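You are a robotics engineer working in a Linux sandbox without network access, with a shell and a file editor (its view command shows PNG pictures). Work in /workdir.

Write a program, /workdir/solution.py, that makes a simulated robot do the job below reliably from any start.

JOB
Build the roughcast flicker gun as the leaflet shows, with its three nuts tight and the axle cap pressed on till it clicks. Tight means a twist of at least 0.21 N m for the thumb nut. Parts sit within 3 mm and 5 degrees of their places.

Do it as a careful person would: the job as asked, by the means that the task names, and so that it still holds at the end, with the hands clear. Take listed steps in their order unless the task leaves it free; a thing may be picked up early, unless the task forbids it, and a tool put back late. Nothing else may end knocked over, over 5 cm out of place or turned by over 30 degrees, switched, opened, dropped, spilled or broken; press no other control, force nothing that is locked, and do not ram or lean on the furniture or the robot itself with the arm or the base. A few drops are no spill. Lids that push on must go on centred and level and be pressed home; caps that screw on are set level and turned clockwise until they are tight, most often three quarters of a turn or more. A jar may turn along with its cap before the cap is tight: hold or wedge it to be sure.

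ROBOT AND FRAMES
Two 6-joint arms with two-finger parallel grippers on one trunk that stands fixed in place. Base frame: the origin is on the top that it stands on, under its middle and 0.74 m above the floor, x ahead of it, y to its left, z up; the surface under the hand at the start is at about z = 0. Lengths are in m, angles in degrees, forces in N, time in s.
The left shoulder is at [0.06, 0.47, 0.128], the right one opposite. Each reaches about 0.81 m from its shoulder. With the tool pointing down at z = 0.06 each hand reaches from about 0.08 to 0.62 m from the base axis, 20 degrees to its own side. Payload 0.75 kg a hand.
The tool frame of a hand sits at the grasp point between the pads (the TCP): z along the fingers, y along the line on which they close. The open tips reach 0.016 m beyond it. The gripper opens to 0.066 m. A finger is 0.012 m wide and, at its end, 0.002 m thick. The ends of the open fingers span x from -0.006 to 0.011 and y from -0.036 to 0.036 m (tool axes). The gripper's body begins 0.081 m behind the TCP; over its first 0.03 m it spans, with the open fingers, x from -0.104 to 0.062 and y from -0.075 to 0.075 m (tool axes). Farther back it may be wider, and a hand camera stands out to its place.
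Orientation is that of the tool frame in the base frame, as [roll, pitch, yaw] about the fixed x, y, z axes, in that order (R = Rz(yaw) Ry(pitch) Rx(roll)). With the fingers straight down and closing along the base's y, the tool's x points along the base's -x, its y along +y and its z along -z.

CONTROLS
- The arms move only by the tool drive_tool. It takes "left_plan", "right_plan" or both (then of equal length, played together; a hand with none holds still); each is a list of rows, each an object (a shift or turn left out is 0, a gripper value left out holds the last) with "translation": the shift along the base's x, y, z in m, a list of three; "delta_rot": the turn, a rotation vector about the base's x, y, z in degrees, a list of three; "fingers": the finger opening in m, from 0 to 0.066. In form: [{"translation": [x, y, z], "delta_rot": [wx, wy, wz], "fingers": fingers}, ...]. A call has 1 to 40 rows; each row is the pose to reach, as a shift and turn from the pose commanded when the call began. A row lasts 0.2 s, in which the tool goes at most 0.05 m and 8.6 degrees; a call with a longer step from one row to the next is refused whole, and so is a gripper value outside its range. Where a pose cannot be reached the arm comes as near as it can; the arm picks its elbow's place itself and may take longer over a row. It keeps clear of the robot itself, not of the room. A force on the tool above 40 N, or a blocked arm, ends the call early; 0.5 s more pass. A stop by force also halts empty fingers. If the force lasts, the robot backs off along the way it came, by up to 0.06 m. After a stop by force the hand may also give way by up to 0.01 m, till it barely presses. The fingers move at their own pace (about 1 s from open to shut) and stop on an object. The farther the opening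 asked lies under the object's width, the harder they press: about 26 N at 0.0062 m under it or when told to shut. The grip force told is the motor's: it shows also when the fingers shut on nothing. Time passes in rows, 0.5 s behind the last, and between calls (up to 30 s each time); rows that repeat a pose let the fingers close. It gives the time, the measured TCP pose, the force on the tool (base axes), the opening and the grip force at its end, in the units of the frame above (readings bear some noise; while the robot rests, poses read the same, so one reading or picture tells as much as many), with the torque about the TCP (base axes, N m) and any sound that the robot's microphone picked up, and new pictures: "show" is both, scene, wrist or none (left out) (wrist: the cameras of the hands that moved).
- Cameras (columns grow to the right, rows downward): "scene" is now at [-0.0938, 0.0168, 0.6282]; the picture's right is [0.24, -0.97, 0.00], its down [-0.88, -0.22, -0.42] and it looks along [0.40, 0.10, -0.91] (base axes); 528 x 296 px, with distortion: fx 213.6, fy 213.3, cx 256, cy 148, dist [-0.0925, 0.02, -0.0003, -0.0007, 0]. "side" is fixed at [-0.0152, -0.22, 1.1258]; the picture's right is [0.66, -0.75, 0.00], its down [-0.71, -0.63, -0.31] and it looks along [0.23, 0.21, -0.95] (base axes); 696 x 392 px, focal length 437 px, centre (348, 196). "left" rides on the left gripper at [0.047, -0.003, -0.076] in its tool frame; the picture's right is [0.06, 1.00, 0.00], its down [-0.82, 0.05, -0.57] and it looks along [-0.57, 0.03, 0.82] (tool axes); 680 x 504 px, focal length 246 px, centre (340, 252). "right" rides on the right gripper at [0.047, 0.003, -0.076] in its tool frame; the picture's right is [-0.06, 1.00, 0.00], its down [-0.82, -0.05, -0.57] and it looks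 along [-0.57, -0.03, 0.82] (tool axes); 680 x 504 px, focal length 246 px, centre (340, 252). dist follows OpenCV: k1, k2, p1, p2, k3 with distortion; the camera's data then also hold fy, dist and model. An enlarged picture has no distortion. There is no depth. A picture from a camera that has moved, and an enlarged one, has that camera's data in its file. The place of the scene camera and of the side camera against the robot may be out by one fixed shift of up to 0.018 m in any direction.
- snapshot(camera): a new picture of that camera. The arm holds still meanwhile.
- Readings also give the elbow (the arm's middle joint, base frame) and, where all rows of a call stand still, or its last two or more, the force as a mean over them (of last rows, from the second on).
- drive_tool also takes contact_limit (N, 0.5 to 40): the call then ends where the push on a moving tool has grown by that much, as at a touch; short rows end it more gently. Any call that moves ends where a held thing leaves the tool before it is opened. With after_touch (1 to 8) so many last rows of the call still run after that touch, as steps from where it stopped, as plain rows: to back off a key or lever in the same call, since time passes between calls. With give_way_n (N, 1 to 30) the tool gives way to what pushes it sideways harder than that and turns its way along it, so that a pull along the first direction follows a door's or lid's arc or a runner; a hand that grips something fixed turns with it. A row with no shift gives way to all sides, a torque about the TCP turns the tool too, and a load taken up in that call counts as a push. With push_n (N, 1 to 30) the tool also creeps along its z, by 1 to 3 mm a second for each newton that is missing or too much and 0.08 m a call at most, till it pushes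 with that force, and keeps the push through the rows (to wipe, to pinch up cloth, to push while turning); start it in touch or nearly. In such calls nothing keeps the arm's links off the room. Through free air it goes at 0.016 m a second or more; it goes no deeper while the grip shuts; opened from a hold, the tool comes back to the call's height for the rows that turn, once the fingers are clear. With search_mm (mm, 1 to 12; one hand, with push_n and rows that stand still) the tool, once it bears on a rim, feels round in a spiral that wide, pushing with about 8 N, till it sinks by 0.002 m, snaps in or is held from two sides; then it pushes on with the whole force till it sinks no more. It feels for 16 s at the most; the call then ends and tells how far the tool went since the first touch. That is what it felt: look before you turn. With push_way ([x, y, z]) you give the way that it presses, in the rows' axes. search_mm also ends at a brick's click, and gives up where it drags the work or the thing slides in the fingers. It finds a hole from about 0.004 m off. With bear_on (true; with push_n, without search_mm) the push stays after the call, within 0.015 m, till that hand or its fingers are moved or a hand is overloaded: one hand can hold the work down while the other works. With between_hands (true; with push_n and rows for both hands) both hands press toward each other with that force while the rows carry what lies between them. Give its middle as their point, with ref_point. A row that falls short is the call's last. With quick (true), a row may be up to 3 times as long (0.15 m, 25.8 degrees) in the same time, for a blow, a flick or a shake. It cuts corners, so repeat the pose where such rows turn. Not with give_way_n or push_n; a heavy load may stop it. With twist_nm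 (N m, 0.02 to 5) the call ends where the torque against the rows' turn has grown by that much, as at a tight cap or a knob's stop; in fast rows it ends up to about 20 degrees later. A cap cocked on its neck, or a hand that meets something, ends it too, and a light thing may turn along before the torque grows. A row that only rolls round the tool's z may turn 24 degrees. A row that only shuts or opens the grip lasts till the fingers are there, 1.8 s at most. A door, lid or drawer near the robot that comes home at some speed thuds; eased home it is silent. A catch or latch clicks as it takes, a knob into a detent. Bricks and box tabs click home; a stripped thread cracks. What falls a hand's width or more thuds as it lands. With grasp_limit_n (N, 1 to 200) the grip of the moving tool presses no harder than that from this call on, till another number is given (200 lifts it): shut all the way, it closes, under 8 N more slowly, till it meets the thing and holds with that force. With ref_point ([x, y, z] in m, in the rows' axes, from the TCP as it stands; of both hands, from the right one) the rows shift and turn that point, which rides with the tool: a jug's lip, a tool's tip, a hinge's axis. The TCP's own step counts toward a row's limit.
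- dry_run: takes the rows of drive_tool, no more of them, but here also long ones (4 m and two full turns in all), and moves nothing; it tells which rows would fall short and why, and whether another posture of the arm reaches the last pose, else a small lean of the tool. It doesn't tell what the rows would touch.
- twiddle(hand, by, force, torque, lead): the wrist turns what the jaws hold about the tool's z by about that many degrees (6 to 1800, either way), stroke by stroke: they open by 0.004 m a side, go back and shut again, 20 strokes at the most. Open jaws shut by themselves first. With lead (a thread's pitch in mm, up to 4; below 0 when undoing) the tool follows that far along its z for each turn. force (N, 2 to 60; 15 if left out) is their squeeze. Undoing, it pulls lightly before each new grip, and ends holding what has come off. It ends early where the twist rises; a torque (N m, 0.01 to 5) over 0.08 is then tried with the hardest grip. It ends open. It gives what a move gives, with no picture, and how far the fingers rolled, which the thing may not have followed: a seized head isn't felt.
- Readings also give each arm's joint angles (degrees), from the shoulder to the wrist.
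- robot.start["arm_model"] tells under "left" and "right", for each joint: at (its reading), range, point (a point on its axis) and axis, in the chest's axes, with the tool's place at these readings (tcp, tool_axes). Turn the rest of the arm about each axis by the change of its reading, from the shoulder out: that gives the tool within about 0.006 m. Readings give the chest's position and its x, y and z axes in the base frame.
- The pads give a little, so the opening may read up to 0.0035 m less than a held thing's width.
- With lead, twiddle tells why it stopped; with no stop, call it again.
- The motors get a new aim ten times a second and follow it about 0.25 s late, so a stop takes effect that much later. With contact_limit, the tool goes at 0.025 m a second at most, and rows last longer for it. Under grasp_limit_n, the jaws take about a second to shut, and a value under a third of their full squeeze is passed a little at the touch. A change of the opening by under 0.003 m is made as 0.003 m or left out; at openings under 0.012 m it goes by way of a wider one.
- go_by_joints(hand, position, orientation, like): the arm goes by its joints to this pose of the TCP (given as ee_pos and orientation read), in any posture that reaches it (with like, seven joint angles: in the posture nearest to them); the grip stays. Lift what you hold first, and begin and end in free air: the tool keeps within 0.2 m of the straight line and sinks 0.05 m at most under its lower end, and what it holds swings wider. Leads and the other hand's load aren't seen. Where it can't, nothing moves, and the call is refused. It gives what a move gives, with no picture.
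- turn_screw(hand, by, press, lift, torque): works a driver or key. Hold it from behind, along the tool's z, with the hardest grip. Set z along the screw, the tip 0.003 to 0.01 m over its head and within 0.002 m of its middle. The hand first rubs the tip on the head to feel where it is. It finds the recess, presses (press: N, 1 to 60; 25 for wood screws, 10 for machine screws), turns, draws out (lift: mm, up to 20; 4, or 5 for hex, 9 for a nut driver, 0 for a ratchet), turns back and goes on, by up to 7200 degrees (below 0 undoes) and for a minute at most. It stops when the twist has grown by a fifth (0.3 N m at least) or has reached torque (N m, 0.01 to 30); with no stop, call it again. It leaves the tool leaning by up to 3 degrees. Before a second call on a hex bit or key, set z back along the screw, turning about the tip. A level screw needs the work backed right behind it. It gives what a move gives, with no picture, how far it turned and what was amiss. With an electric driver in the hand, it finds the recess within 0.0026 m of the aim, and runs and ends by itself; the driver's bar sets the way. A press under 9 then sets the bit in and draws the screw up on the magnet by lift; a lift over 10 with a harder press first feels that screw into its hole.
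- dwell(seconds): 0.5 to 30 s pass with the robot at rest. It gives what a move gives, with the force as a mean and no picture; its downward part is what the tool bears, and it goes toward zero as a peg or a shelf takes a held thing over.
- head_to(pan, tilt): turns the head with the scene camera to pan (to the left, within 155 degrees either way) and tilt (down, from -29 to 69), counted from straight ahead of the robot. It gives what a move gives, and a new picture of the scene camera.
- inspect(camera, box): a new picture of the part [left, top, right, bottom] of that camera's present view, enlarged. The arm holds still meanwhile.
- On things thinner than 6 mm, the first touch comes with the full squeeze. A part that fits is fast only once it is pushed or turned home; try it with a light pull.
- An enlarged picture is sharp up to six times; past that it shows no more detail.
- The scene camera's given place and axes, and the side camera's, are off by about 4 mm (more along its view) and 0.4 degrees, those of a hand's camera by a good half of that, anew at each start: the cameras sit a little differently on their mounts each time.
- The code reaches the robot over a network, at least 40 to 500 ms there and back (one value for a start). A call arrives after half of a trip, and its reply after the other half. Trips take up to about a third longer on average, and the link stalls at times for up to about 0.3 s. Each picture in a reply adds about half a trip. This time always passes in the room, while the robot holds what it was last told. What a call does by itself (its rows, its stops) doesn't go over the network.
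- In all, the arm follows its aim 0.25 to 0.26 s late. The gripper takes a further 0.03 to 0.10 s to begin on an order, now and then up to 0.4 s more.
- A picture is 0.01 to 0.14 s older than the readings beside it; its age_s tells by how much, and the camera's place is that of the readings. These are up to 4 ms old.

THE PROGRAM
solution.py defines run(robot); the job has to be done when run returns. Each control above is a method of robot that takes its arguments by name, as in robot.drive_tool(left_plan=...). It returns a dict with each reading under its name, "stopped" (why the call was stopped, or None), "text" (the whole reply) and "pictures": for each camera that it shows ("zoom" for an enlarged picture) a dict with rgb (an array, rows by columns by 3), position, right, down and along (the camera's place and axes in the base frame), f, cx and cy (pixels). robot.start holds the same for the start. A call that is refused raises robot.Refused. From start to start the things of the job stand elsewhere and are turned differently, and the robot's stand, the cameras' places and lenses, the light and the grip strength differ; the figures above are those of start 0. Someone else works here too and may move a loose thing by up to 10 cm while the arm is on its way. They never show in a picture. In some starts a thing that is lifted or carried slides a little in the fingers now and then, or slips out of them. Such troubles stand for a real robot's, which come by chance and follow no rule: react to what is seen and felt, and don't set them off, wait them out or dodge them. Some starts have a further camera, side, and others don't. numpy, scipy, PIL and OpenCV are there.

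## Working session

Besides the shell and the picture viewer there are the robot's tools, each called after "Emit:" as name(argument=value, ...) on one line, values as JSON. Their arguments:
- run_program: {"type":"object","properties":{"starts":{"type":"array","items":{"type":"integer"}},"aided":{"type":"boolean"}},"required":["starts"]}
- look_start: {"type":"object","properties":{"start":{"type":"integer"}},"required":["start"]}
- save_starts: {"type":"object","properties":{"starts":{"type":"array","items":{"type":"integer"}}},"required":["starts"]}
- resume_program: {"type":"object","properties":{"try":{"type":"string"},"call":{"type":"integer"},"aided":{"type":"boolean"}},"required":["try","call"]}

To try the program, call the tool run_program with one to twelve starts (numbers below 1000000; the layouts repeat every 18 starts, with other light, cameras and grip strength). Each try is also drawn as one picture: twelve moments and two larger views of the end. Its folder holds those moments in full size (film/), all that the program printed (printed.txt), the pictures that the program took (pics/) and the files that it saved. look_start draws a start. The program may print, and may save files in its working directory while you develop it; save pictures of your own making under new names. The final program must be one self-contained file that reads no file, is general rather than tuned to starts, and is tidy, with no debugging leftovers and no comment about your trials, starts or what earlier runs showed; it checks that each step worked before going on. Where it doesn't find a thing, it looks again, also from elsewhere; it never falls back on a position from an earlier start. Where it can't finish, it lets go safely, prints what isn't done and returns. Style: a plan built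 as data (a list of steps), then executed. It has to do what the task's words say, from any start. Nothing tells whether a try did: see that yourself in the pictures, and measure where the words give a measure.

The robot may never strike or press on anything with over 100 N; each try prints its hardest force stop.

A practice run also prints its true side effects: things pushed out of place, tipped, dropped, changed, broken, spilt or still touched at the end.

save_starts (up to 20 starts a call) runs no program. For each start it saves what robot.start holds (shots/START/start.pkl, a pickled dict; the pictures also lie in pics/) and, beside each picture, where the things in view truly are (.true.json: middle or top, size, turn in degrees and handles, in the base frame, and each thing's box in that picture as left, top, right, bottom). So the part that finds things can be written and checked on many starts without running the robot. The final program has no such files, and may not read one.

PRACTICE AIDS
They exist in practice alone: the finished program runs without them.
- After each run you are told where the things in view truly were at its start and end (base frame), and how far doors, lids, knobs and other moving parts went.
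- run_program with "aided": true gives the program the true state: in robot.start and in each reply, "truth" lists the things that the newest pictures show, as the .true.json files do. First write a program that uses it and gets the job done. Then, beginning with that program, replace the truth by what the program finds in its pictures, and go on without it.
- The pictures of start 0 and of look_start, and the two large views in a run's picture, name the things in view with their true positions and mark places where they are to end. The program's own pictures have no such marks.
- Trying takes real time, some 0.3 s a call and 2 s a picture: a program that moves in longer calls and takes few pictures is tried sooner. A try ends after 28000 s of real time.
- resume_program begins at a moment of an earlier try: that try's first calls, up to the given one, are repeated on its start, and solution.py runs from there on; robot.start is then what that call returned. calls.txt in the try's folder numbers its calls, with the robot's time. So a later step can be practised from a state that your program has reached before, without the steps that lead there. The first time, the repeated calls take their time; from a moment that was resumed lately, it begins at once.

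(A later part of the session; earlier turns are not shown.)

```bash
cd /workdir && cat src/c_vision.py src/d_arm.py
```

```text
# ---------------------------------------------------------------- vision

TABLE = (-60, 840), (-680, 840)


class Fit(namedtuple('Fit', 'pose score firm seen spread')):
    @property
    def merit(self):
        return self.score + self.firm

    @property
    def sure(self):
        return self.merit > 1.02

    @property
    def likely(self):
        return self.merit > 0.85


def best_of(*fits):
    return max(fits, key=lambda found: found.merit)


def sample(image, uv, mode=cv2.INTER_LINEAR):
    flat = uv.reshape(-1, uv.shape[-2], 2).astype(np.float32)
    return cv2.remap(image, flat, None, mode).reshape(uv.shape[:-1] + image.shape[2:])


def meet(pose, rays, z=0.0):
    rays = rays @ pose[:3, :3].T
    return pose[:3, 3] + rays * ((z - pose[2, 3]) / np.minimum(rays[:, 2:], -1e-3))


class View:
    """A pinhole picture and the pose of its camera (x right, y down, z along)."""

    def __init__(self, rgb, pose, f, cx, cy):
        self.rgb, self.pose, self.f, self.cx, self.cy = rgb, pose, f, cx, cy
        self.size = np.array(rgb.shape[1::-1])
        self.cache = {}

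    def moved(self, T):
        view = View(self.rgb, T @ self.pose, self.f, self.cx, self.cy)
        view.cache = self.cache
        return view

    def project(self, points):
        c = (points - self.pose[:3, 3]) @ self.pose[:3, :3]
        return c[..., :2] / np.maximum(c[..., 2:], 1e-3) * self.f + (self.cx - 0.5, self.cy - 0.5)

    def rays(self, uv):
        """Directions through pixels, in the camera's frame."""
        return np.c_[(uv - (self.cx - 0.5, self.cy - 0.5)) / self.f, np.ones(len(uv))]

    def ground(self, uv, z=0.0):
        """Where the rays through pixels meet a level plane."""
        return meet(self.pose, self.rays(uv), z)

    def shows(self, points, border=3):
        uv = self.project(points)
        return ((uv > border) & (uv < self.size - 1 - border)).all(-1)

    def clear(self, points, covers, border=3):
        """Which points are in the picture, with none of the covers (shapes with their poses) before them."""
        keep = self.shows(points, border)
        keep[keep] = self.rgb[tuple(self.project(points[keep]).astype(int).T[::-1])].any(1)
        for shape, pose in covers:
            keep[keep] = ~shape.hides(apply(inv(pose), self.pose[:3, 3]), apply(inv(pose), points[keep]))
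        return keep

    def grain(self, point):
        """Millimetres a pixel at a point."""
        return max(apply(inv(self.pose), point)[2], 30) / self.f

    def gradients(self, step=1):
        """Doubled-angle colour gradients and the energy to set them against, at 1/step of the size."""
        if ('gradients', step) not in self.cache:
            image = self.rgb.astype(np.float32)
            if step > 1:
                image = cv2.resize(image, None, fx=1 / step, fy=1 / step, interpolation=cv2.INTER_AREA)
            image = cv2.GaussianBlur(image, (0, 0), 0.8)
            gx, gy = cv2.Scharr(image, -1, 1, 0, scale=1 / 32), cv2.Scharr(image, -1, 0, 1, scale=1 / 32)
            add = np.ones((1, 3), np.float32)
            xx, yy, xy = (cv2.transform(a, add) for a in (gx * gx, gy * gy, gx * gy))
            energy, light = xx + yy, cv2.transform(image, add / 3)
            noise = np.median(energy[::4, ::4][light[::4, ::4] > 0])
            floor = 2 * noise + (0.03 * light) ** 2 + 0.5
            self.cache['gradients', step] = cv2.merge([xx - yy, 2 * xy, floor, energy])
        return self.cache['gradients', step]

    def directions(self, step):
        """Edge directions regardless of contrast, spread over about `step` pixels."""
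        if ('directions', step) not in self.cache:
            base = max(step // 2, 1)
            g = self.gradients(base)
            field = g[..., :2] / (g[..., 2] + cv2.GaussianBlur(g[..., 3], (0, 0), 1.5))[..., None]
            self.cache['directions', step] = cv2.GaussianBlur(field, (0, 0), 0.6 * step / base), base
        return self.cache['directions', step]

    def contour(self, shape, T, covers, gap):
        """The edge points of a shape that this view shows, about `gap` pixels apart, in the shape's frame."""
        eye = self.pose[:3, 3]
        points, ways = shape.contour(apply(inv(T), eye), gap * self.grain(apply(T, shape.middle)))
        keep = self.clear(apply(T, points), covers)
        return points[keep], ways[keep]

    def normals(self, T, points, ways):
        uv = self.project(apply(T, points))
        return uv, unit(self.project(apply(T, points + 0.05 * ways)) - uv)[:, ::-1] * (1, -1)

    def peaks(self, uv, normals, span):
        """Offsets and weights of the edges that cross each point's normal."""
        offsets = np.arange(-span - 1, span + 2)
        g = sample(self.gradients(), uv[:, None] + offsets[:, None] * normals[:, None], cv2.INTER_CUBIC)
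        along = np.sqrt(np.maximum((g[..., :2] * doubled(normals)[:, None]).sum(2), 0))
        a, b, c = along[:, :-2], along[:, 1:-1], along[:, 2:]
        peak = (b > a) & (b >= c)
        place = offsets[1:-1] + np.where(peak, 0.5 * (a - c) / np.minimum(a - 2 * b + c, -1e-6), 0)
        against = abs(g[:, 1:-1, 3]) + abs(g[:, 1:-1, 2]) + 0.05 * along.max(1, keepdims=True) ** 2 + 1e-6
        return place, peak * np.minimum(b * b / against, 1) ** 2


def table_points(gap):
    x, y = np.meshgrid(*[np.arange(high - gap / 2, low, -gap) for low, high in TABLE], indexing='ij')
    return np.stack([x, y, 0 * x], -1)


def from_above(views):
    """Joins views from one place into one that looks straight down from there, with 1 mm a pixel on the table."""
    eye, ground = views[0].pose[:3, 3], table_points(1)
    total, weight = np.zeros(ground.shape, np.float32), np.zeros(ground.shape[:2], np.float32)
    for view in views:
        uv = view.project(ground)
        share = np.clip(np.minimum(uv, view.size - 1 - uv).min(-1) - 1, 0, 12).astype(np.float32)
        total += sample(view.rgb, uv, cv2.INTER_CUBIC) * share[..., None]
        weight += share
    rgb = (total / np.maximum(weight, 1e-3)[..., None]).astype(np.uint8)
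    return View(rgb, shift(*eye) @ turn('z', -90) @ turn('x', 180), eye[2], TABLE[1][1] - eye[1], TABLE[0][1] - eye[0])


def doubled(normals):
    return np.c_[normals[:, 0] ** 2 - normals[:, 1] ** 2, 2 * normals[:, 0] * normals[:, 1]]


def fit(shape, guess, sigma, views, covers=(), pivot=None, count=260):
    """Fits a shape's pose to the edges in the views.

    sigma is the doubt in the guess: shifts along and turns about the shape's axes, at the pivot.
    The score is the share of the expected edges that were found, `firm` that share among the edges of the
    worst direction, and `seen` the share in sight.
    """
    sigma = np.asarray(sigma, float)
    at = shift(*(shape.middle if pivot is None else pivot))
    start, back = guess @ at, inv(at)

    def pose(x):
        return start @ twist(x * sigma) @ back

    def edges(x, count):
        found, share, T = [], 0, pose(x)
        for view in views:
            grain = view.grain(apply(T, shape.middle))
            whole = len(shape.contour(apply(inv(T), view.pose[:3, 3]), shape.radius / 8)[0]) * shape.radius / 8 / grain
            gap = max(min(whole, 4000) / count, 1.5)
            points, ways = view.contour(shape, T, covers, gap)
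            if len(points) >= 8:
                found.append((view, points, ways))
                share = max(share, len(points) * gap / whole)
        return found, share

    def linear(x, found):
        for view, points, ways in found:
            uv, normals = view.normals(pose(x), points, ways)
            slopes = np.stack([view.project(apply(pose(x + d), points)) - uv for d in np.eye(6) * 0.01], 2) / 0.01
            yield view, uv, normals, slopes, (slopes * normals[:, :, None]).sum(1)

    def search(x, reach):
        """The best cells of a grid over the region x + reach * [-1, 1]^6, and the region of one cell."""
        rows = list(linear(x, found))
        across = np.concatenate([r[4] for r in rows]) @ reach
        _, size, axes = np.linalg.svd(across / np.sqrt(len(across)), full_matrices=False)
        step = 1
        while np.prod(2 * np.round(size / step) + 1) > 2500:
            step *= 2
        counts = np.round(size / step)
        cell = reach @ axes.T / np.maximum(size / step, 1)
        grid = np.stack(np.meshgrid(*[np.arange(-n, n + 1) for n in counts]), -1).reshape(-1, 6) @ cell.T
        score = 0
        for view, uv, normals, slopes, _ in rows:
            field, base = view.directions(min(step, 16))
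            moved = (uv + 0.5 + (grid @ slopes.reshape(-1, 6).T).reshape(len(grid), -1, 2)) / base - 0.5
            score = score + sample(field, moved).reshape(len(grid), -1) @ doubled(normals).ravel()
        score = score / len(across) - 0.002 / np.sqrt(step) * ((x + grid) ** 2).sum(1)
        return x + grid[score.argmax()], 1.5 * cell, step

    def refine(x, spans):
        for span in spans:
            rows = list(linear(x, found))
            place, weight = map(np.concatenate, zip(*[r[0].peaks(r[1], r[2], span) for r in rows]))
            across, index, d = np.concatenate([r[4] for r in rows]), np.arange(len(place)), np.zeros(6)
            trust = min(1, 60 / len(place))
            for width in np.geomspace(span / 2, max(span / 5, 0.7), 5):
                miss = place - (across @ d)[:, None]
                w = weight * np.exp(-0.5 * (miss / width) ** 2)
                k = w.argmax(1)
                w, miss = w[index, k], miss[index, k]
                info = across.T * (w * trust / width ** 2) @ across + np.eye(6)
                d += np.linalg.solve(info, across.T @ (w * trust / width ** 2 * miss) - x - d)
            x = x + d
        miss = place - (across @ d)[:, None]
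        met = (np.sqrt(weight) * np.exp(-0.5 * (miss / 1.2) ** 2)).max(1)
        facing = (np.concatenate([r[2] for r in rows]) @ polar(1, np.arange(0, 180, 5)).T) ** 4
        return x, met.mean(), (met @ facing / (facing.sum(0) + 1e-6)).min(), info

    x, reach = np.zeros(6), 2.5 * np.eye(6)
    for _ in range(6):
        found, share = edges(x, count // 2)
        if not found:
            return Fit(guess, 0.0, 0.0, 0.0, sigma)
        x, reach, step = search(x, reach)
        if step <= 2:
            break
    found, share = edges(x, count)
    if not found:
        return Fit(guess, 0.0, 0.0, 0.0, sigma)
    x, score, firm, info = refine(x, (7, 4, 3))
    return Fit(pose(x), score, firm, share, np.sqrt(np.diag(inv(info))) * sigma)


def wood_grain(rgb, valid):
    """The fine texture of a picture, and where it has the colour that most of it has."""
    light = np.log(rgb.astype(np.float32).mean(2) + 8)
    soft = np.log(cv2.GaussianBlur(rgb.astype(np.float32), (0, 0), 1.5) + 4)
    hue = soft[..., ::2] - soft[..., 1:2]
    valid = valid & (light > np.log(30))
    wood = valid & (norm(hue - np.median(hue[valid], 0), axis=2) < 0.2) if valid.any() else valid
    return cv2.GaussianBlur(light, (0, 0), 0.9) - cv2.GaussianBlur(light, (0, 0), 3), wood.astype(np.float32)


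def match_table(view, overview, half=18):
    """Pairs of rays, of a hand's view and of the overview, that meet on the table top."""
    if 'grain' not in overview.cache:
        overview.cache['grain'] = wood_grain(overview.rgb, overview.rgb.any(2))
    texture, bare = overview.cache['grain']
    centre = overview.project(view.ground(np.array([[view.cx, 0.75 * view.cy]]))[0])
    low, high = np.maximum(centre - 260, 0).astype(int), np.minimum(centre + 260, overview.size).astype(int)
    if (high - low).min() < 100:
        return None
    pixels = np.stack(np.meshgrid(*map(np.arange, low, high)), -1)
    ground = overview.ground(pixels.reshape(-1, 2)).reshape(pixels.shape[:2] + (3,))
    steep = unit(view.pose[:3, 3] - ground)[..., 2] > 0.6
    for reach, stride, slack in ((55, 20, 5), (9, 20, 1.5), (3, 14, 0.8)):
        uv = view.project(ground)
        mine, wood = wood_grain(sample(view.rgb, uv, cv2.INTER_CUBIC), view.shows(ground) & steep)
        wood, pairs = cv2.blur(wood, (2 * half + 5,) * 2), []
        for i, j in itertools.product(*[range(half, n - half, stride) for n in mine.shape]):
            corner = np.maximum(pixels[i, j] - half - reach, 0)
            window = texture[corner[1]:pixels[i, j, 1] + half + reach + 1, corner[0]:pixels[i, j, 0] + half + reach + 1]
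            if wood[i, j] < 0.95:
                continue
            likeness = cv2.matchTemplate(window, mine[i - half:i + half + 1, j - half:j + half + 1], cv2.TM_CCOEFF_NORMED)
            _, best, _, (u, v) = cv2.minMaxLoc(likeness)
            found = corner + half + (u, v)
            if best > 0.4 and 0 < u < likeness.shape[1] - 1 and 0 < v < likeness.shape[0] - 1 and bare[found[1], found[0]]:
                a, b = np.array([likeness[v, u - 1], likeness[v - 1, u]]), np.array([likeness[v, u + 1], likeness[v + 1, u]])
                pairs.append((uv[i, j], ground[i, j, :2], found + 0.5 * (a - b) / np.minimum(a - 2 * best + b, -1e-6)))
        if len(pairs) < 12:
            return None
        own, here, there = map(np.array, zip(*pairs))
        target = overview.ground(there)[:, :2]
        good = cv2.findHomography(here, target, cv2.RANSAC, slack)[1].ravel() > 0
        if good.sum() < 12:
            return None
        rays, pose = view.rays(own[good]), view.pose
        x = least_squares(lambda x: np.r_[(meet(pose @ twist(x), rays)[:, :2] - target[good]).ravel(), x / 10],
                          np.zeros(6), loss='soft_l1').x
        view = view.moved(pose @ twist(x) @ inv(pose))
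    return rays, overview.rays(there[good])
# ---------------------------------------------------------------- the arms

UPPER_ARM, FOREARM, HAND, ELBOW_SET = 305.9, 300.0, 199.7, 11.22
SHOULDER = {'left': np.array([60, 470, 128.0]), 'right': np.array([60, -470, 128.0])}
MOUNT = {'left': twist((47, -2.9, -75.75, -28.08, -26.46, 83.64)),
         'right': twist((47, 2.9, -75.6, -26.88, -28.54, 90.23))}
JOINT_LOW, JOINT_HIGH = np.array([-175, -104, 2, -175, 5, -175]), np.array([175, 70, 178, 175, 126, 175])
FRICTION = np.array([(0.27, 0.22, 0.1, 0.13, 0.15, 0.38), (-0.27, -0.15, -0.5, -0.13, -0.05, -0.33)])
SAG = np.array([(0, 1.45, 1.0, 0, 0.35, 0), (0, 0.48, 0.75, 0, 0.1, 0)])
LEANING = np.array([turn('y', -tilt) for tilt in np.arange(0, 45, 0.5)])
OPEN = 66.0


def links(side, q):
    """The elbow, the wrist and the tool's pose for the joint angles of an ideal arm."""
    base = shift(*SHOULDER[side]) @ turn('z', q[0])
    elbow = base @ turn('y', q[1] + ELBOW_SET) @ shift(z=UPPER_ARM)
    wrist = elbow @ turn('y', q[2] - ELBOW_SET) @ shift(z=FOREARM)
    return elbow[:3, 3], wrist[:3, 3], wrist @ turn('z', q[3]) @ turn('y', q[4]) @ turn('z', q[5]) @ shift(z=HAND)


def chain(side, q):
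    return links(side, q)[2]


def joints(side, T):
    """The joint angles of an ideal arm for tool poses; NaN where they are out of reach."""
    x, y, z = np.moveaxis(T[..., :3, 3] - HAND * T[..., :3, 2] - SHOULDER[side], -1, 0)
    reach, waist, lean = np.sqrt(x * x + y * y + z * z), np.arctan2(y, x), np.arctan2(np.hypot(x, y), z)
    with np.errstate(invalid='ignore'):
        upper = lean - np.arccos((UPPER_ARM ** 2 + reach ** 2 - FOREARM ** 2) / (2 * UPPER_ARM * reach))
        fore = lean + np.arccos((FOREARM ** 2 + reach ** 2 - UPPER_ARM ** 2) / (2 * FOREARM * reach))
    cw, sw, cf, sf = np.cos(waist), np.sin(waist), np.cos(fore), np.sin(fore)
    back = np.stack([cw * cf, sw * cf, -sf, -sw, cw, 0 * cw, cw * sf, sw * sf, cf], -1).reshape(x.shape + (3, 3))
    M = back @ T[..., :3, :3]
    q = np.stack([waist, upper, fore - upper, np.arctan2(M[..., 1, 2], M[..., 0, 2]),
                  np.arccos(np.clip(M[..., 2, 2], -1, 1)), np.arctan2(M[..., 2, 1], -M[..., 2, 0])], -1)
    return np.degrees(q) + (0, -ELBOW_SET, ELBOW_SET, 0, 0, 0)


def burden(q):
    """The arm's own weight on each joint, roughly from 0 to 1."""
    upper, fore = np.radians(q[..., 1] + ELBOW_SET), np.radians(q[..., 1] + q[..., 2])
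    roll, pitch = np.radians(q[..., 3]), np.radians(q[..., 4])
    hand = np.sin(fore) * np.cos(pitch) + np.cos(fore) * np.sin(pitch) * np.cos(roll)
    none = 0 * hand
    shoulder, elbow = np.sin(upper) + 0.55 * np.sin(fore) + 0.1 * hand, np.sin(fore) + 0.2 * hand
    return np.stack([none, shoulder, elbow, none, hand, none], -1)


def span(*postures):
    """Roughly how far the hand goes through these postures."""
    return norm(np.diff(postures, axis=0) * (9.5, 9.5, 7.5, 3.5, 4, 2), axis=1).sum()


def sweep(side, a, b, shares):
    """Postures between two others: the first three joints go evenly, and the tool keeps its lean as it swings."""
    tools = [chain(side, a + (b - a) * s) for s in np.linspace(0, 1, 7)]
    swing = wrap(np.diff([np.degrees(np.arctan2(T[1, 1], T[0, 1])) for T in tools])).sum()
    rest = untwist(inv(turn('z', swing) @ tools[0]) @ tools[-1])[3:]
    poses = []
    for s in shares:
        T = turn('z', swing * s) @ tools[0] @ twist(np.r_[0, 0, 0, rest * s])
        T[:3, 3] = links(side, a + (b - a) * s)[1] + HAND * T[:3, 2]
        poses.append(T)
    return joints(side, np.array(poses))


def pointing(heading, tilt=0.0):
    """A tool that points down, leant by tilt toward heading. With tilt above 0 its camera is underneath."""
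    return turn('z', heading) @ turn('y', 180 - tilt)


def camera_pose(picture):
    T = shift(*np.array(picture['position']) * 1000)
    T[:3, :3] = Rotation.from_matrix(np.c_[picture['right'], picture['down'], picture['along']]).as_matrix()
    return T


class Flaws:
    """How an arm differs from its readings: joint offsets, sag, the camera's seat and the arm's stand."""
    DOUBT = np.array([3.0] * 6 + [0.4, 0.6, 0.2] + [2.0] * 3 + [0.25] * 3 + [4, 4, 1.5, 0.4, 0.4])
    USUAL = np.array([0.0] * 6 + [0.1, -0.5, 0] + [0] * 11)

    def __init__(self, side, values=USUAL):
        self.side, self.values = side, np.array(values)
        self.mount = twist(values[9:15]) @ MOUNT[side]
        self.stand = shift(*SHOULDER[side]) @ twist([*values[15:], 0]) @ shift(*-SHOULDER[side])

    def bend(self, q):
        return self.values[:6] + burden(q) * (0, *self.values[6:8], 0, self.values[8], 0)

    def tool(self, q):
        return self.stand @ chain(self.side, q + self.bend(q))

    def camera(self, q):
        return self.tool(q) @ self.mount

    def solve(self, T):
        q = joints(self.side, inv(self.stand) @ T)
        return q - self.bend(q - self.bend(q))


class Arm:
    """One arm: true poses from its readings, and moves that allow for the friction in its joints."""

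    def __init__(self, rig, side):
        self.rig, self.side, self.flaws = rig, side, Flaws(side)
        self.offset, self.offsets = np.zeros(3), 0
        self.friction, self.rising, self.lost = FRICTION.copy(), np.zeros(6, int), True
        self.read(rig.robot.start)
        self.aim, self.goal = chain(side, self.q), self.q

    def read(self, reply):
        T = shift(*np.array(reply[self.side + '_ee_pos']) * 1000)
        T[:3, :3] = Rotation.from_euler('xyz', reply[self.side + '_orientation'], degrees=True).as_matrix()
        picture = (reply.get('pictures') or {}).get(self.side)
        if picture:
            self.offsets += 1
            self.offset += (T[:3, 3] - self.told(picture)[:3, 3] - self.offset) / self.offsets
        self.q = joints(self.side, shift(*-self.offset) @ T)
        self.width, self.angles = reply[self.side + '_width'] * 1000, list(reply[self.side + '_joint angles'])
        self.force = np.array(reply[self.side + '_contact_force'])
        self.torque = -T[:3, 2] @ reply[self.side + '_ft_torque']

    def told(self, picture):
        return camera_pose(picture) @ inv(MOUNT[self.side])

    @property
    def tool(self):
        return self.flaws.tool(self.q)

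    def jaws(self, tool=None, width=None):
        tool, width = self.tool if tool is None else tool, self.width if width is None else width
        return [(finger, tool @ shift(y=s * width / 2)) for finger, s in zip(FINGERS, (1, -1))]

    def body(self):
        """The fingers, the palm and the forearm, with their poses."""
        forearm = shift(*links(self.side, self.q)[0]) @ turn('z', self.q[0]) @ turn('y', self.q[1] + self.q[2])
        return self.jaws() + [(PALM, self.tool), (LIMB, forearm)]

    def glance(self, q):
        """A blank view as the hand's camera would have it in a posture."""
        lens = self.rig.robot.start['pictures'][self.side]
        return View(np.ones_like(lens['rgb']), self.flaws.camera(q), lens['f'], lens['cx'], lens['cy'])

    def look(self, points=None, box=None):
        """A picture from the hand, enlarged on the points or on a box if there is one."""
        if points is not None:
            picture = self.rig.enlarge(self.side, self.glance(self.q), points)
        elif box is not None:
            picture = self.rig.call('inspect', camera=self.side, box=box)['pictures']['zoom']
        else:
            picture = self.rig.call('snapshot', camera=self.side)['pictures'][self.side]
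        self.q = joints(self.side, self.told(picture))
        return as_view(picture, self.flaws.camera(self.q))

    def overview(self):
        """The table as the hand sees it."""
        size = self.glance(self.q).size
        return from_above([self.look(box=(np.array([x, y, x + 0.53, y + 0.53]) * np.tile(size, 2)).tolist())
                           for x, y in itertools.product((0, 0.47), repeat=2)])

    def lag(self, q):
        """How far each joint ends from its command when it comes falling, and when it comes rising."""
        return self.friction + SAG * burden(q)

    def regain(self):
        """After a stop the commanded pose is not known: this sets it anew. The hand has to be in free air."""
        if self.lost:
            command = self.q - self.lag(self.q).mean(0)
            self.aim, self.goal, self.lost = chain(self.side, command), self.q, False
            self.rig.call('go_by_joints', hand=self.side, position=(self.aim[:3, 3] / 1000).tolist(),
                          orientation=Rotation.from_matrix(self.aim[:3, :3]).as_euler('xyz', degrees=True).tolist(),
                          like=self.angles)

    def halted(self):
        self.aim, self.goal, self.lost = chain(self.side, self.q - self.lag(self.q).mean(0)), self.q, True

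    def send(self, aims, fingers=None, **options):
        """Plays commanded poses, one a row."""
        while aims:
            rows = []
            for aim in aims[:40]:
                spin = Rotation.from_matrix(aim[:3, :3] @ self.aim[:3, :3].T).as_rotvec(degrees=True)
                if norm(spin) > 150:
                    break
                rows.append({'translation': ((aim - self.aim)[:3, 3] / 1000).tolist(), 'delta_rot': spin.tolist()})
            if fingers is not None:
                rows[0]['fingers'] = float(np.clip(fingers, 0, OPEN)) / 1000
            reply = self.rig.call('drive_tool', **{self.side + '_plan': rows}, **options)
            self.aim, aims = aims[len(rows) - 1], aims[len(rows):]
            if reply['stopped']:
                self.halted()
                if 'left the tool' in reply['stopped']:
                    raise Lost('the %s hand lost what it held' % self.side)
                break
        return reply

    def play(self, path, pace=40.0, free=True, rest=0, **options):
        """Follows joint angles at `pace` mm a row. In free air the end teaches what the joints lag."""
        aims, command, moved = [], joints(self.side, self.aim), np.zeros(6)
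        for q in path:
            if np.isnan(q).any():
                raise Trouble('the %s arm cannot reach a pose' % self.side)
            rising = np.where(abs(q - self.goal) > 0.04, q > self.goal, self.rising)
            self.rising, moved = rising, moved * (rising == self.rising) + abs(q - self.goal)
            target = q - self.lag(q)[rising, range(6)]
            bare = untwist(inv(chain(self.side, self.goal)) @ chain(self.side, q))
            count = int(np.ceil(max(norm(bare[:3]) / pace, norm(bare[3:]) / 7.5, abs(q - self.goal).max() / 12, 1e-3)))
            while True:
                steps = [chain(self.side, command + (target - command) * (k + 1) / count) for k in range(count)]
                gaps = np.array([untwist(inv(a) @ b) for a, b in zip([chain(self.side, command)] + steps, steps)])
                if norm(gaps[:, :3], axis=1).max() < 48 and norm(gaps[:, 3:], axis=1).max() < 8.4:
                    break
                count += 1
            aims, command, self.goal = aims + steps, target, q
        reply = self.send(aims + aims[-1:] * rest, **options)
        if free and reply['stopped']:
            raise Trouble('the %s arm was stopped: %s' % (self.side, reply['stopped']))
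        if free and not self.lost:
            self.friction[self.rising, range(6)] += 0.4 * (moved > 0.3) * np.clip(self.q - self.goal, -1, 1)
        return reply

    def line(self, T, start=None, step=15.0):
        """Joint angles along a straight way to a true pose."""
        start = self.flaws.tool(self.goal) if start is None else start
        way, spin = (T - start)[:3, 3], untwist(T @ inv(start))[3:]
        count = int(np.ceil(max(norm(way) / step, norm(spin) / 7, 1e-3)))
        poses = []
        for k in np.arange(1, count + 1) / count:
            poses.append(twist(np.r_[0, 0, 0, spin * k]) @ start)
            poses[-1][:3, 3] = start[:3, 3] + way * k
        return np.clip(self.flaws.solve(np.array(poses)), JOINT_LOW + 1.5, JOINT_HIGH - 1.5)

    def leant(self, T, pivot=0.0):
        """The pose itself if the elbow stays well bent, or else leant toward the shoulder about a point of its axis."""
        at = shift(*apply(T, (0, 0, pivot)))
        heading = turn('z', np.degrees(np.arctan2(*(at[:3, 3] - SHOULDER[self.side])[1::-1])))
        poses = at @ heading @ LEANING @ inv(at @ heading) @ T
        return poses[np.argmax(np.r_[self.flaws.solve(poses[:-1])[:, 2] > 32, True])]

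    def move(self, T, pace=25.0, **options):
        return self.play(self.line(T, step=max(pace, 5)), pace, **options)

    def roll(self, angle, pace=23.5, **options):
        """Turns the wrist alone; above 0 is clockwise for a tool that points down."""
        count = int(np.ceil(abs(angle) / pace))
        rows = [{'delta_rot': (self.aim[:3, 2] * angle * (k + 1) / count).tolist()} for k in range(count)]
        reply = self.rig.call('drive_tool', **{self.side + '_plan': rows}, **options)
        self.aim, self.goal = self.aim @ turn('z', angle), self.goal + (0, 0, 0, 0, 0, angle)
        if reply['stopped']:
            self.halted()
        return reply

    def grip(self, width, **options):
        return self.send([self.aim], fingers=width, **options)


def as_view(picture, pose):
    return View(np.ascontiguousarray(picture['rgb']), pose, picture['f'], picture['cx'], picture['cy'])
```

```bash
cd /workdir && cat src/e_rig.py src/f_survey.py
```

```text
# ---------------------------------------------------------------- the robot as a whole

HEAD_DOUBT = np.array([10, 10, 10, 0.4, 0.4, 0.4])
CALIBRATION = [(360, 380, 240, -20, 20), (300, 200, 235, 0, 0), (200, 150, 235, -50, 0), (330, 90, 240, 90, 0),
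               (310, 100, 240, 155, 0), (330, 50, 240, 150, -30), (240, 30, 300, -20, 25), (230, 60, 235, 25, 15),
               (300, 110, 240, -100, 0), (240, 240, 230, -160, 0)]


class Rig:
    """Both arms and the head camera, all calibrated against the grain of the table top."""

    def __init__(self, robot):
        self.robot, self.heard = robot, ''
        self.arms = {side: Arm(self, side) for side in SHOULDER}
        self.lens, self.head_flaw = None, np.eye(4)

    def call(self, name, **arguments):
        try:
            reply = getattr(self.robot, name)(**arguments)
        except self.robot.Refused as refusal:
            raise Trouble('%s was refused: %s' % (name, refusal))
        if 'left_ee_pos' in reply:
            for arm in self.arms.values():
                arm.read(reply)
        if not reply.get('stopped'):
            reply['stopped'] = 'out of reach' if 'hand out of reach' in reply['text'] else None
        self.heard += str(reply.get('heard') or '')
        return reply

    def prepare(self):
        """Lifts both hands out of the head's sight, calibrates, and gives the view of the whole table."""
        for side, arm in self.arms.items():
            arm.regain()
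            arm.move(arm.leant(shift(z=max(300 - arm.tool[2, 3], 0)) @ arm.tool))
            arm.play([self.rest(side)])
        self.lens = self.call('head_to', pan=5, tilt=62)['pictures']['scene']
        return self.calibrate(self.overview())

    def enlarge(self, camera, view, points, zoom=None, bulge=0.0):
        uv = view.project(np.asarray(points, float)) - (view.cx, view.cy)
        uv = uv * (1 + bulge * np.minimum((uv ** 2).sum(1, keepdims=True) / view.f ** 2, 1.5)) + (view.cx, view.cy)
        low, high = np.clip(uv.min(0), 0, view.size), np.clip(uv.max(0), 0, view.size)
        size = view.size / (zoom or np.clip((view.size / (high - low + 1)).min(), 1.05, 6))
        corner = np.clip((low + high - size) / 2, 0, view.size - size)
        return self.call('inspect', camera=camera, box=np.r_[corner, corner + size].tolist())['pictures']['zoom']

    def head_view(self, picture):
        return as_view(picture, self.head_flaw @ camera_pose(picture))

    def head_look(self, points, zoom=None):
        return self.head_view(self.enlarge('scene', self.head_view(self.lens), points, zoom, 0.85 * self.lens['dist'][0]))

    def overview(self):
        """The whole table as the head sees it."""
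        return from_above(list(self.tiles(table_points(40).reshape(-1, 3))))

    def tiles(self, points, zoom=3.6):
        lens = self.head_view(self.lens)
        uv = lens.project(points) - (lens.cx, lens.cy)
        uv = uv * (1 + 0.85 * self.lens['dist'][0] * np.minimum((uv ** 2).sum(1, keepdims=True) / lens.f ** 2, 1.5))
        uv, size = np.clip(uv + (lens.cx, lens.cy), 0, lens.size), lens.size / zoom

        def spread(values, width):
            count = int(np.ceil(max(np.ptp(values) - width, 0) / (0.9 * width))) + 1
            return np.linspace(values.min(), max(values.max() - width, values.min()), count)

        for top in spread(uv[:, 1], size[1]):
            for left in spread(uv[abs(uv[:, 1] - top - size[1] / 2) <= size[1] / 2 + 1, 0], size[0]):
                corner = np.minimum((left, top), lens.size - size)
                reply = self.call('inspect', camera='scene', box=np.r_[corner, corner + size].tolist())
                yield self.head_view(reply['pictures']['zoom'])

    def calibrate(self, overview):
        """Fits the flaws of both arms and of the head so that all cameras see the table's grain in one place."""
        sightings, x = [], np.zeros(6 + 2 * len(Flaws.DOUBT))
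        eye = shift(*overview.pose[:3, 3])

        def unpack(x):
            values = Flaws.USUAL + Flaws.DOUBT * x[6:].reshape(2, -1)
            return eye @ twist(x[:6] * HEAD_DOUBT) @ inv(eye), {s: Flaws(s, v) for s, v in zip(SHOULDER, values)}

        def misses(x):
            head, flaws = unpack(x)
            return np.array([(meet(flaws[side].camera(q), own) - meet(head @ overview.pose, other))[:, :2]
                             for side, q, own, other in sightings])

        for side, arm in self.arms.items():
            for place in CALIBRATION:
                arm.play([self.posture(side, *place)], rest=1)
                rays = match_table(arm.look(), overview)
                if rays:
                    some = np.linspace(0, len(rays[0]) - 1, 40).astype(int)
                    sightings.append((side, arm.q, rays[0][some], rays[1][some]))
            arm.play([self.rest(side)])
        while min(sum(s[0] == side for s in sightings) for side in SHOULDER) >= 5:
            x = least_squares(lambda x: np.r_[misses(x).ravel(), x], x, method='lm').x
            errors = norm(misses(x), axis=2).mean(1)
            if errors.max() < 1.2:
                self.head_flaw, flaws = unpack(x)
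                for side, arm in self.arms.items():
                    arm.flaws = flaws[side]
                return overview.moved(self.head_flaw)
            sightings.pop(errors.argmax())
        raise Trouble('the cameras could not be matched to each other')

    def posture(self, side, x, y, z, swing=0.0, tilt=0.0):
        """Joint angles for a place given as for the left arm; swing turns the tool from the arm's own heading."""
        s = 1 if side == 'left' else -1
        heading = np.degrees(np.arctan2(s * y - SHOULDER[side][1], x - SHOULDER[side][0]))
        return self.arms[side].flaws.solve(shift(x, s * y, z) @ pointing(heading + s * swing, tilt))

    def rest(self, side):
        return self.posture(side, 270, 370, 310)
# ---------------------------------------------------------------- finding the parts

Look = namedtuple('Look', 'count tint slack step yaws lying', defaults=[None])
ANY_WAY, ON_SIDE = np.arange(0, 360, 7.5), turn('y', 90)
LOOKS = {
    'leaflet': Look(1, (-0.15, 0.2), 0.1, 5, range(-20, 21, 4)),
    'frame': Look(1, (-0.6, 0.62), 0.2, 5, ANY_WAY),
    'plate': Look(1, (-0.74, 0.7), 0.2, 5, ANY_WAY),
    'hood': Look(1, (-0.12, 0.16), 0.08, 5, ANY_WAY),
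    'rack': Look(1, (0.0, -0.05), 0.1, 3, range(-110, -69, 4)),
    'crank': Look(1, (0.9, 0.1), 0.35, 3, ANY_WAY),
    'wheel': Look(4, (-0.19, 0.26), 0.1, 2, (0, 22.5, 45, 67.5)),
    'spacer': Look(3, (-0.17, 0.18), 0.1, 2, (0,), shift(-6, 0, 15) @ ON_SIDE),
    'shaft': Look(1, (-0.03, 0.05), 0.15, 2, (0, 30, 60), shift(-78, 0, 13) @ ON_SIDE @ turn('y', 2.3)),
    'handle': Look(1, (0.08, -0.28), 0.13, 2, (0,), shift(-56, 0, 15.6) @ ON_SIDE),
    'bar': Look(1, (0.2, -1.0), 0.35, 2, (0,), shift(-55, 0, 6.8) @ ON_SIDE),
    'nut': Look(3, (-0.1, -0.35), 0.5, 2, (0,), shift(-7, 0, 13.5) @ ON_SIDE @ turn('z', 15)),
    'cap': Look(1, (-0.2, 0.25), 0.13, 2, (0,), shift(-7, 0, 10) @ ON_SIDE),
}
BOARDS = {'rack': ([(-27.5, -100), (27.5, -100), (27.5, 100), (-27.5, 100)], 14),
          'frame': (OUTLINE, 4), 'plate': (OUTLINE, 4)}
YAW_DOUBT = {'wheel': 10, 'shaft': 12, 'nut': 8, 'spacer': 0.01, 'handle': 0.01, 'bar': 0.01, 'cap': 0.01}


class Thing:
    """Something on the table. It is loose, held, fitted (a part of the gun) or fixed."""

    def __init__(self, kind, pose):
        self.kind, self.shape, self.pose = kind, SHAPES[kind], pose
        self.state = 'loose' if kind in GRIPS else 'fitted' if kind == 'frame' else 'fixed'

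    @property
    def body(self):
        return self.shape, self.pose

    @property
    def middle(self):
        return apply(self.pose, self.shape.middle)

    @property
    def points(self):
        return apply(self.pose, self.shape.skin)

    @property
    def fallen(self):
        return tilt_of(self.pose) > 45

    @property
    def askew(self):
        return tilt_of(self.pose) > 1.5

    def tumbles(self):
        """The ways in which a small part may rest at its place; they are hard to tell apart from afar."""
        if self.kind not in ('spacer', 'nut', 'cap'):
            return []
        rests = [np.eye(4)] + [shift(z=self.shape.high[2]) @ turn('x', 180)] * (self.kind != 'spacer')
        rests += [turn('z', yaw) @ LOOKS[self.kind].lying for yaw in range(0, 360, 30)]
        return [shift(*self.middle[:2], self.shape.bottom(self.pose)) @ rest for rest in rests]


def tints(view):
    """The colour of each pixel of a view from above, set against the colour of the table's wood."""
    if 'tints' not in view.cache:
        soft = np.log(cv2.GaussianBlur(view.rgb.astype(np.float32), (0, 0), 1) + 4)
        hue, ground = soft[..., ::2] - soft[..., 1:2], table_points(1)[:soft.shape[0], :soft.shape[1]]
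        wood = (soft[..., 1] > np.log(35)) & (hue[..., 0] > hue[..., 1])
        middle = wood & (abs(ground[..., :2] - (330, 0)) < (280, 480)).all(2)
        view.cache['tints'] = hue - np.median(hue[middle if middle.any() else wood], 0)
    return view.cache['tints']


def colouring(view, kind, pose):
    """How well each pixel of a view from above has the colour of a kind of part, from 0 to 1.

    A nut's level faces glint; on its rim it shows the same brass as the bar.
    """
    look = LOOKS['bar' if kind == 'nut' and 45 < tilt_of(pose) < 135 else kind]
    return np.exp(-0.5 * ((tints(view) - np.float32(look.tint)) ** 2).sum(2) / look.slack ** 2)


def bare(view, bodies):
    """Which pixels none of the bodies covers, save for the boards on which things may rest."""
    mask, flat = view.rgb.any(2).astype(np.uint8), {SHAPES['rack']: np.inf, SHAPES['frame']: 5, SHAPES['plate']: 5}
    for shape, pose in bodies:
        corners = apply(pose, shape.quads[shape.quads[..., 2].max(1) > flat.get(shape, -np.inf)])
        for quad in view.project(corners[corners[..., 2].max(1) < view.pose[2, 3] - 20]):
            cv2.fillConvexPoly(mask, np.round(quad).astype(np.int32), 0)
    return cv2.erode(mask, np.ones((3, 3))).astype(np.float32)


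def find_walls(view):
    """The walls behind the table and to its left, which stand just beyond where the wood ends."""
    grey, walls = np.diff(tints(view))[..., 0], []
    for profile, high, low in ((np.median(np.c_[grey[:, 280:580], grey[:, 1120:1400]], 1), TABLE[0][1], 560),
                               (np.median(grey[200:650], 0), TABLE[1][1], 480)):
        steps = np.convolve(profile[:high - low], np.repeat((-0.1, 0.1), 10), 'valid')
        walls.append(high - steps.argmax() + 10 if steps.max() > 0.1 else high)
    return walls


def floor(things, places):
    """The height of what a part rests on at these places: a board, the table, or -1 close by a board's edge."""
    heights = np.zeros(len(places))
    for board in sorted((t for t in things if t.kind in BOARDS), key=lambda t: t.pose[2, 3]):
        outline, top = BOARDS[board.kind]
        sides = ConvexHull(outline).equations
        outside = (apply(inv(board.pose), places)[:, :2] @ sides[:, :2].T + sides[:, 2]).max(1)
        heights = np.select([outside < 1, outside < 9], [board.pose[2, 3] + top, -1], heights)
    return heights


def scan(view, kind, rests, step, things, covers):
    """Rates all places on the table for a part in each of its resting poses, and gives the best poses in turn."""
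    shape, mask = SHAPES[kind], bare(view, covers)
    field, base = view.directions(step)
    field = field * cv2.resize(mask, field.shape[1::-1], interpolation=cv2.INTER_AREA)[..., None]
    colour = colouring(view, kind, rests[0]) * mask
    grid = np.array(list(itertools.product(np.arange(-20, 20) * step, repeat=2)), np.float32)
    rated, tried = [], []

    def slid(points, grid):
        uv = view.project(points)
        slopes = np.stack([view.project(points + d) - uv for d in np.eye(3)[:2]]).reshape(2, -1)
        return uv.astype(np.float32) + (grid @ slopes.astype(np.float32)).reshape(len(grid), -1, 2)

    for centre in table_points(40 * step).reshape(-1, 3):
        heights = floor(things, level(grid, 0) + centre).clip(-1 if tilt_of(rests[0]) < 45 else 0)
        for z, rest in itertools.product(np.unique(heights[heights >= 0]), rests):
            T = shift(*centre[:2], z) @ rest
            if sample(colour, slid(apply(T, shape.dots), grid[::7])).mean(1).max() < 0.15:
                continue
            points, ways = shape.contour(apply(inv(T), view.pose[:3, 3]), shape.radius / 9)
            if len(points) < 8:
                continue
            edges = sample(field, (slid(apply(T, points), grid) + 0.5) / base - 0.5).reshape(len(grid), -1)
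            score = edges @ doubled(view.normals(T, points, ways)[1]).ravel() / len(points) * np.sqrt(step)
            score = score + 0.3 * sample(colour, slid(apply(T, shape.dots), grid)).mean(1)
            score = (score * (heights == z)).reshape(40, 40)
            peaks = np.flatnonzero((score == cv2.dilate(score, np.ones((13, 13)))) & (score > 0.4))
            rated += [(score.flat[k], shift(*grid[k]) @ T) for k in peaks]
    for _, T in sorted(rated, key=lambda r: -r[0]):
        if all(norm(apply(T, shape.middle) - other) > 4 * step for other in tried):
            tried.append(apply(T, shape.middle))
            yield T


def resting_ways():
    """How parts are sought: standing, lying, leaning, perched. Gives the kind, its poses, the scan's step and the doubt."""
    for kind, look in LOOKS.items():
        yield kind, [turn('z', yaw) for yaw in look.yaws], look.step, (look.step, look.step, 0.2, 0.1, 0.1)
    for slant, (kind, look) in itertools.product((0, 8, 16, 26), LOOKS.items()):
        long = SHAPES[kind].radius > 30
        if look.lying is not None and (long or not slant):
            rest = turn('y', slant) @ look.lying
            rests = [upright(0, 0, -SHAPES[kind].bottom(rest), yaw) @ rest for yaw in ANY_WAY[::1 if long else 3]]
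            yield kind, rests, 2 + long, (3, 4, 4, 6, 4) if slant else (0.5 + long, 4, 4, 6, 0.5 + long)
    for kind in 'wheel', 'plate', 'hood', 'crank':
        yield kind, [upright(0, 0, 5, yaw) for yaw in LOOKS[kind].yaws], LOOKS[kind].step + 1, (4, 4, 4, 5, 5)


def survey(view, things, covers, ghosts=()):
    """Brings the list of things up to date with a view from above. The covers are the robot's own parts.

    Ghosts are earlier finds that a close look did not bear out; what was a ghost twice is passed over.
    Gives, for kinds that are still missing, the place where something most like them was seen.
    """
    def bodies(*ignored):
        return covers + [t.body for t in things if t not in ignored]

    def plausible(thing):
        dots = apply(thing.pose, thing.shape.dots)
        dots = dots[view.clear(dots, bodies())]
        colour = sample(colouring(view, thing.kind, thing.pose), view.project(dots)[None]).mean() if len(dots) else 0
        alone = all(norm((thing.pose - t.pose)[:3, 3]) > 20 for t in things if t.kind == thing.kind)
        haunted = sum(t.kind == thing.kind and norm(t.middle - thing.middle) < 15 for t in ghosts) > 1
        if not alone or haunted or unit((view.pose - thing.pose)[:3, 3])[2] < 0.45:
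            return False
        if thing.askew:
            sunk = (floor(things, thing.points).clip(0) - thing.points[:, 2] > 5).mean()
            return sunk < 0.03 and colour > (0.35 if thing.shape.radius > 30 and thing.kind != 'bar' else 0.15)
        return colour > 0.08 and abs(floor(things, thing.pose[None, :3, 3])[0] - thing.pose[2, 3]) < 0.9

    def missing(kind):
        return LOOKS[kind].count - sum(t.kind == kind for t in things)

    def settle(kind, guess, doubt):
        """Fits a part; a nut on its rim is tried in all the ways that it may point."""
        def near(pose):
            return fit(SHAPES[kind], pose, (*doubt, YAW_DOUBT.get(kind, 3)), [view], bodies())

        found = near(guess)
        thing = Thing(kind, found.pose)
        ways = thing.tumbles() if kind == 'nut' and thing.fallen and found.merit > 0.6 and plausible(thing) else []
        return best_of(found, *(near(near(T).pose) for T in ways if 45 < tilt_of(T) < 135))

    for thing in [t for t in things if t.state == 'loose']:
        found = fit(thing.shape, thing.pose, (1.5, 1.5, 1, 0.3, 0.3, 2), [view], bodies(thing))
        if found.seen > 0.45 and not found.likely:
            things.remove(thing)
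    hints = []
    for kind, rests, step, doubt in (way for way in resting_ways() if missing(way[0])):
        guesses = itertools.islice(scan(view, kind, rests, step, things, bodies()), missing(kind) + 5)
        for found in sorted((settle(kind, T, doubt) for T in guesses), key=lambda f: -f.merit):
            thing = Thing(kind, found.pose)
            if missing(kind) and found.merit > 0.7 and plausible(thing):
                if found.sure and found.seen > 0.33:
                    things.append(thing)
                else:
                    hints.append((found.merit * found.seen, kind, thing.middle[:2]))
    return {kind: place for _, kind, place in sorted(hints, key=lambda hint: hint[0]) if missing(kind)}
```

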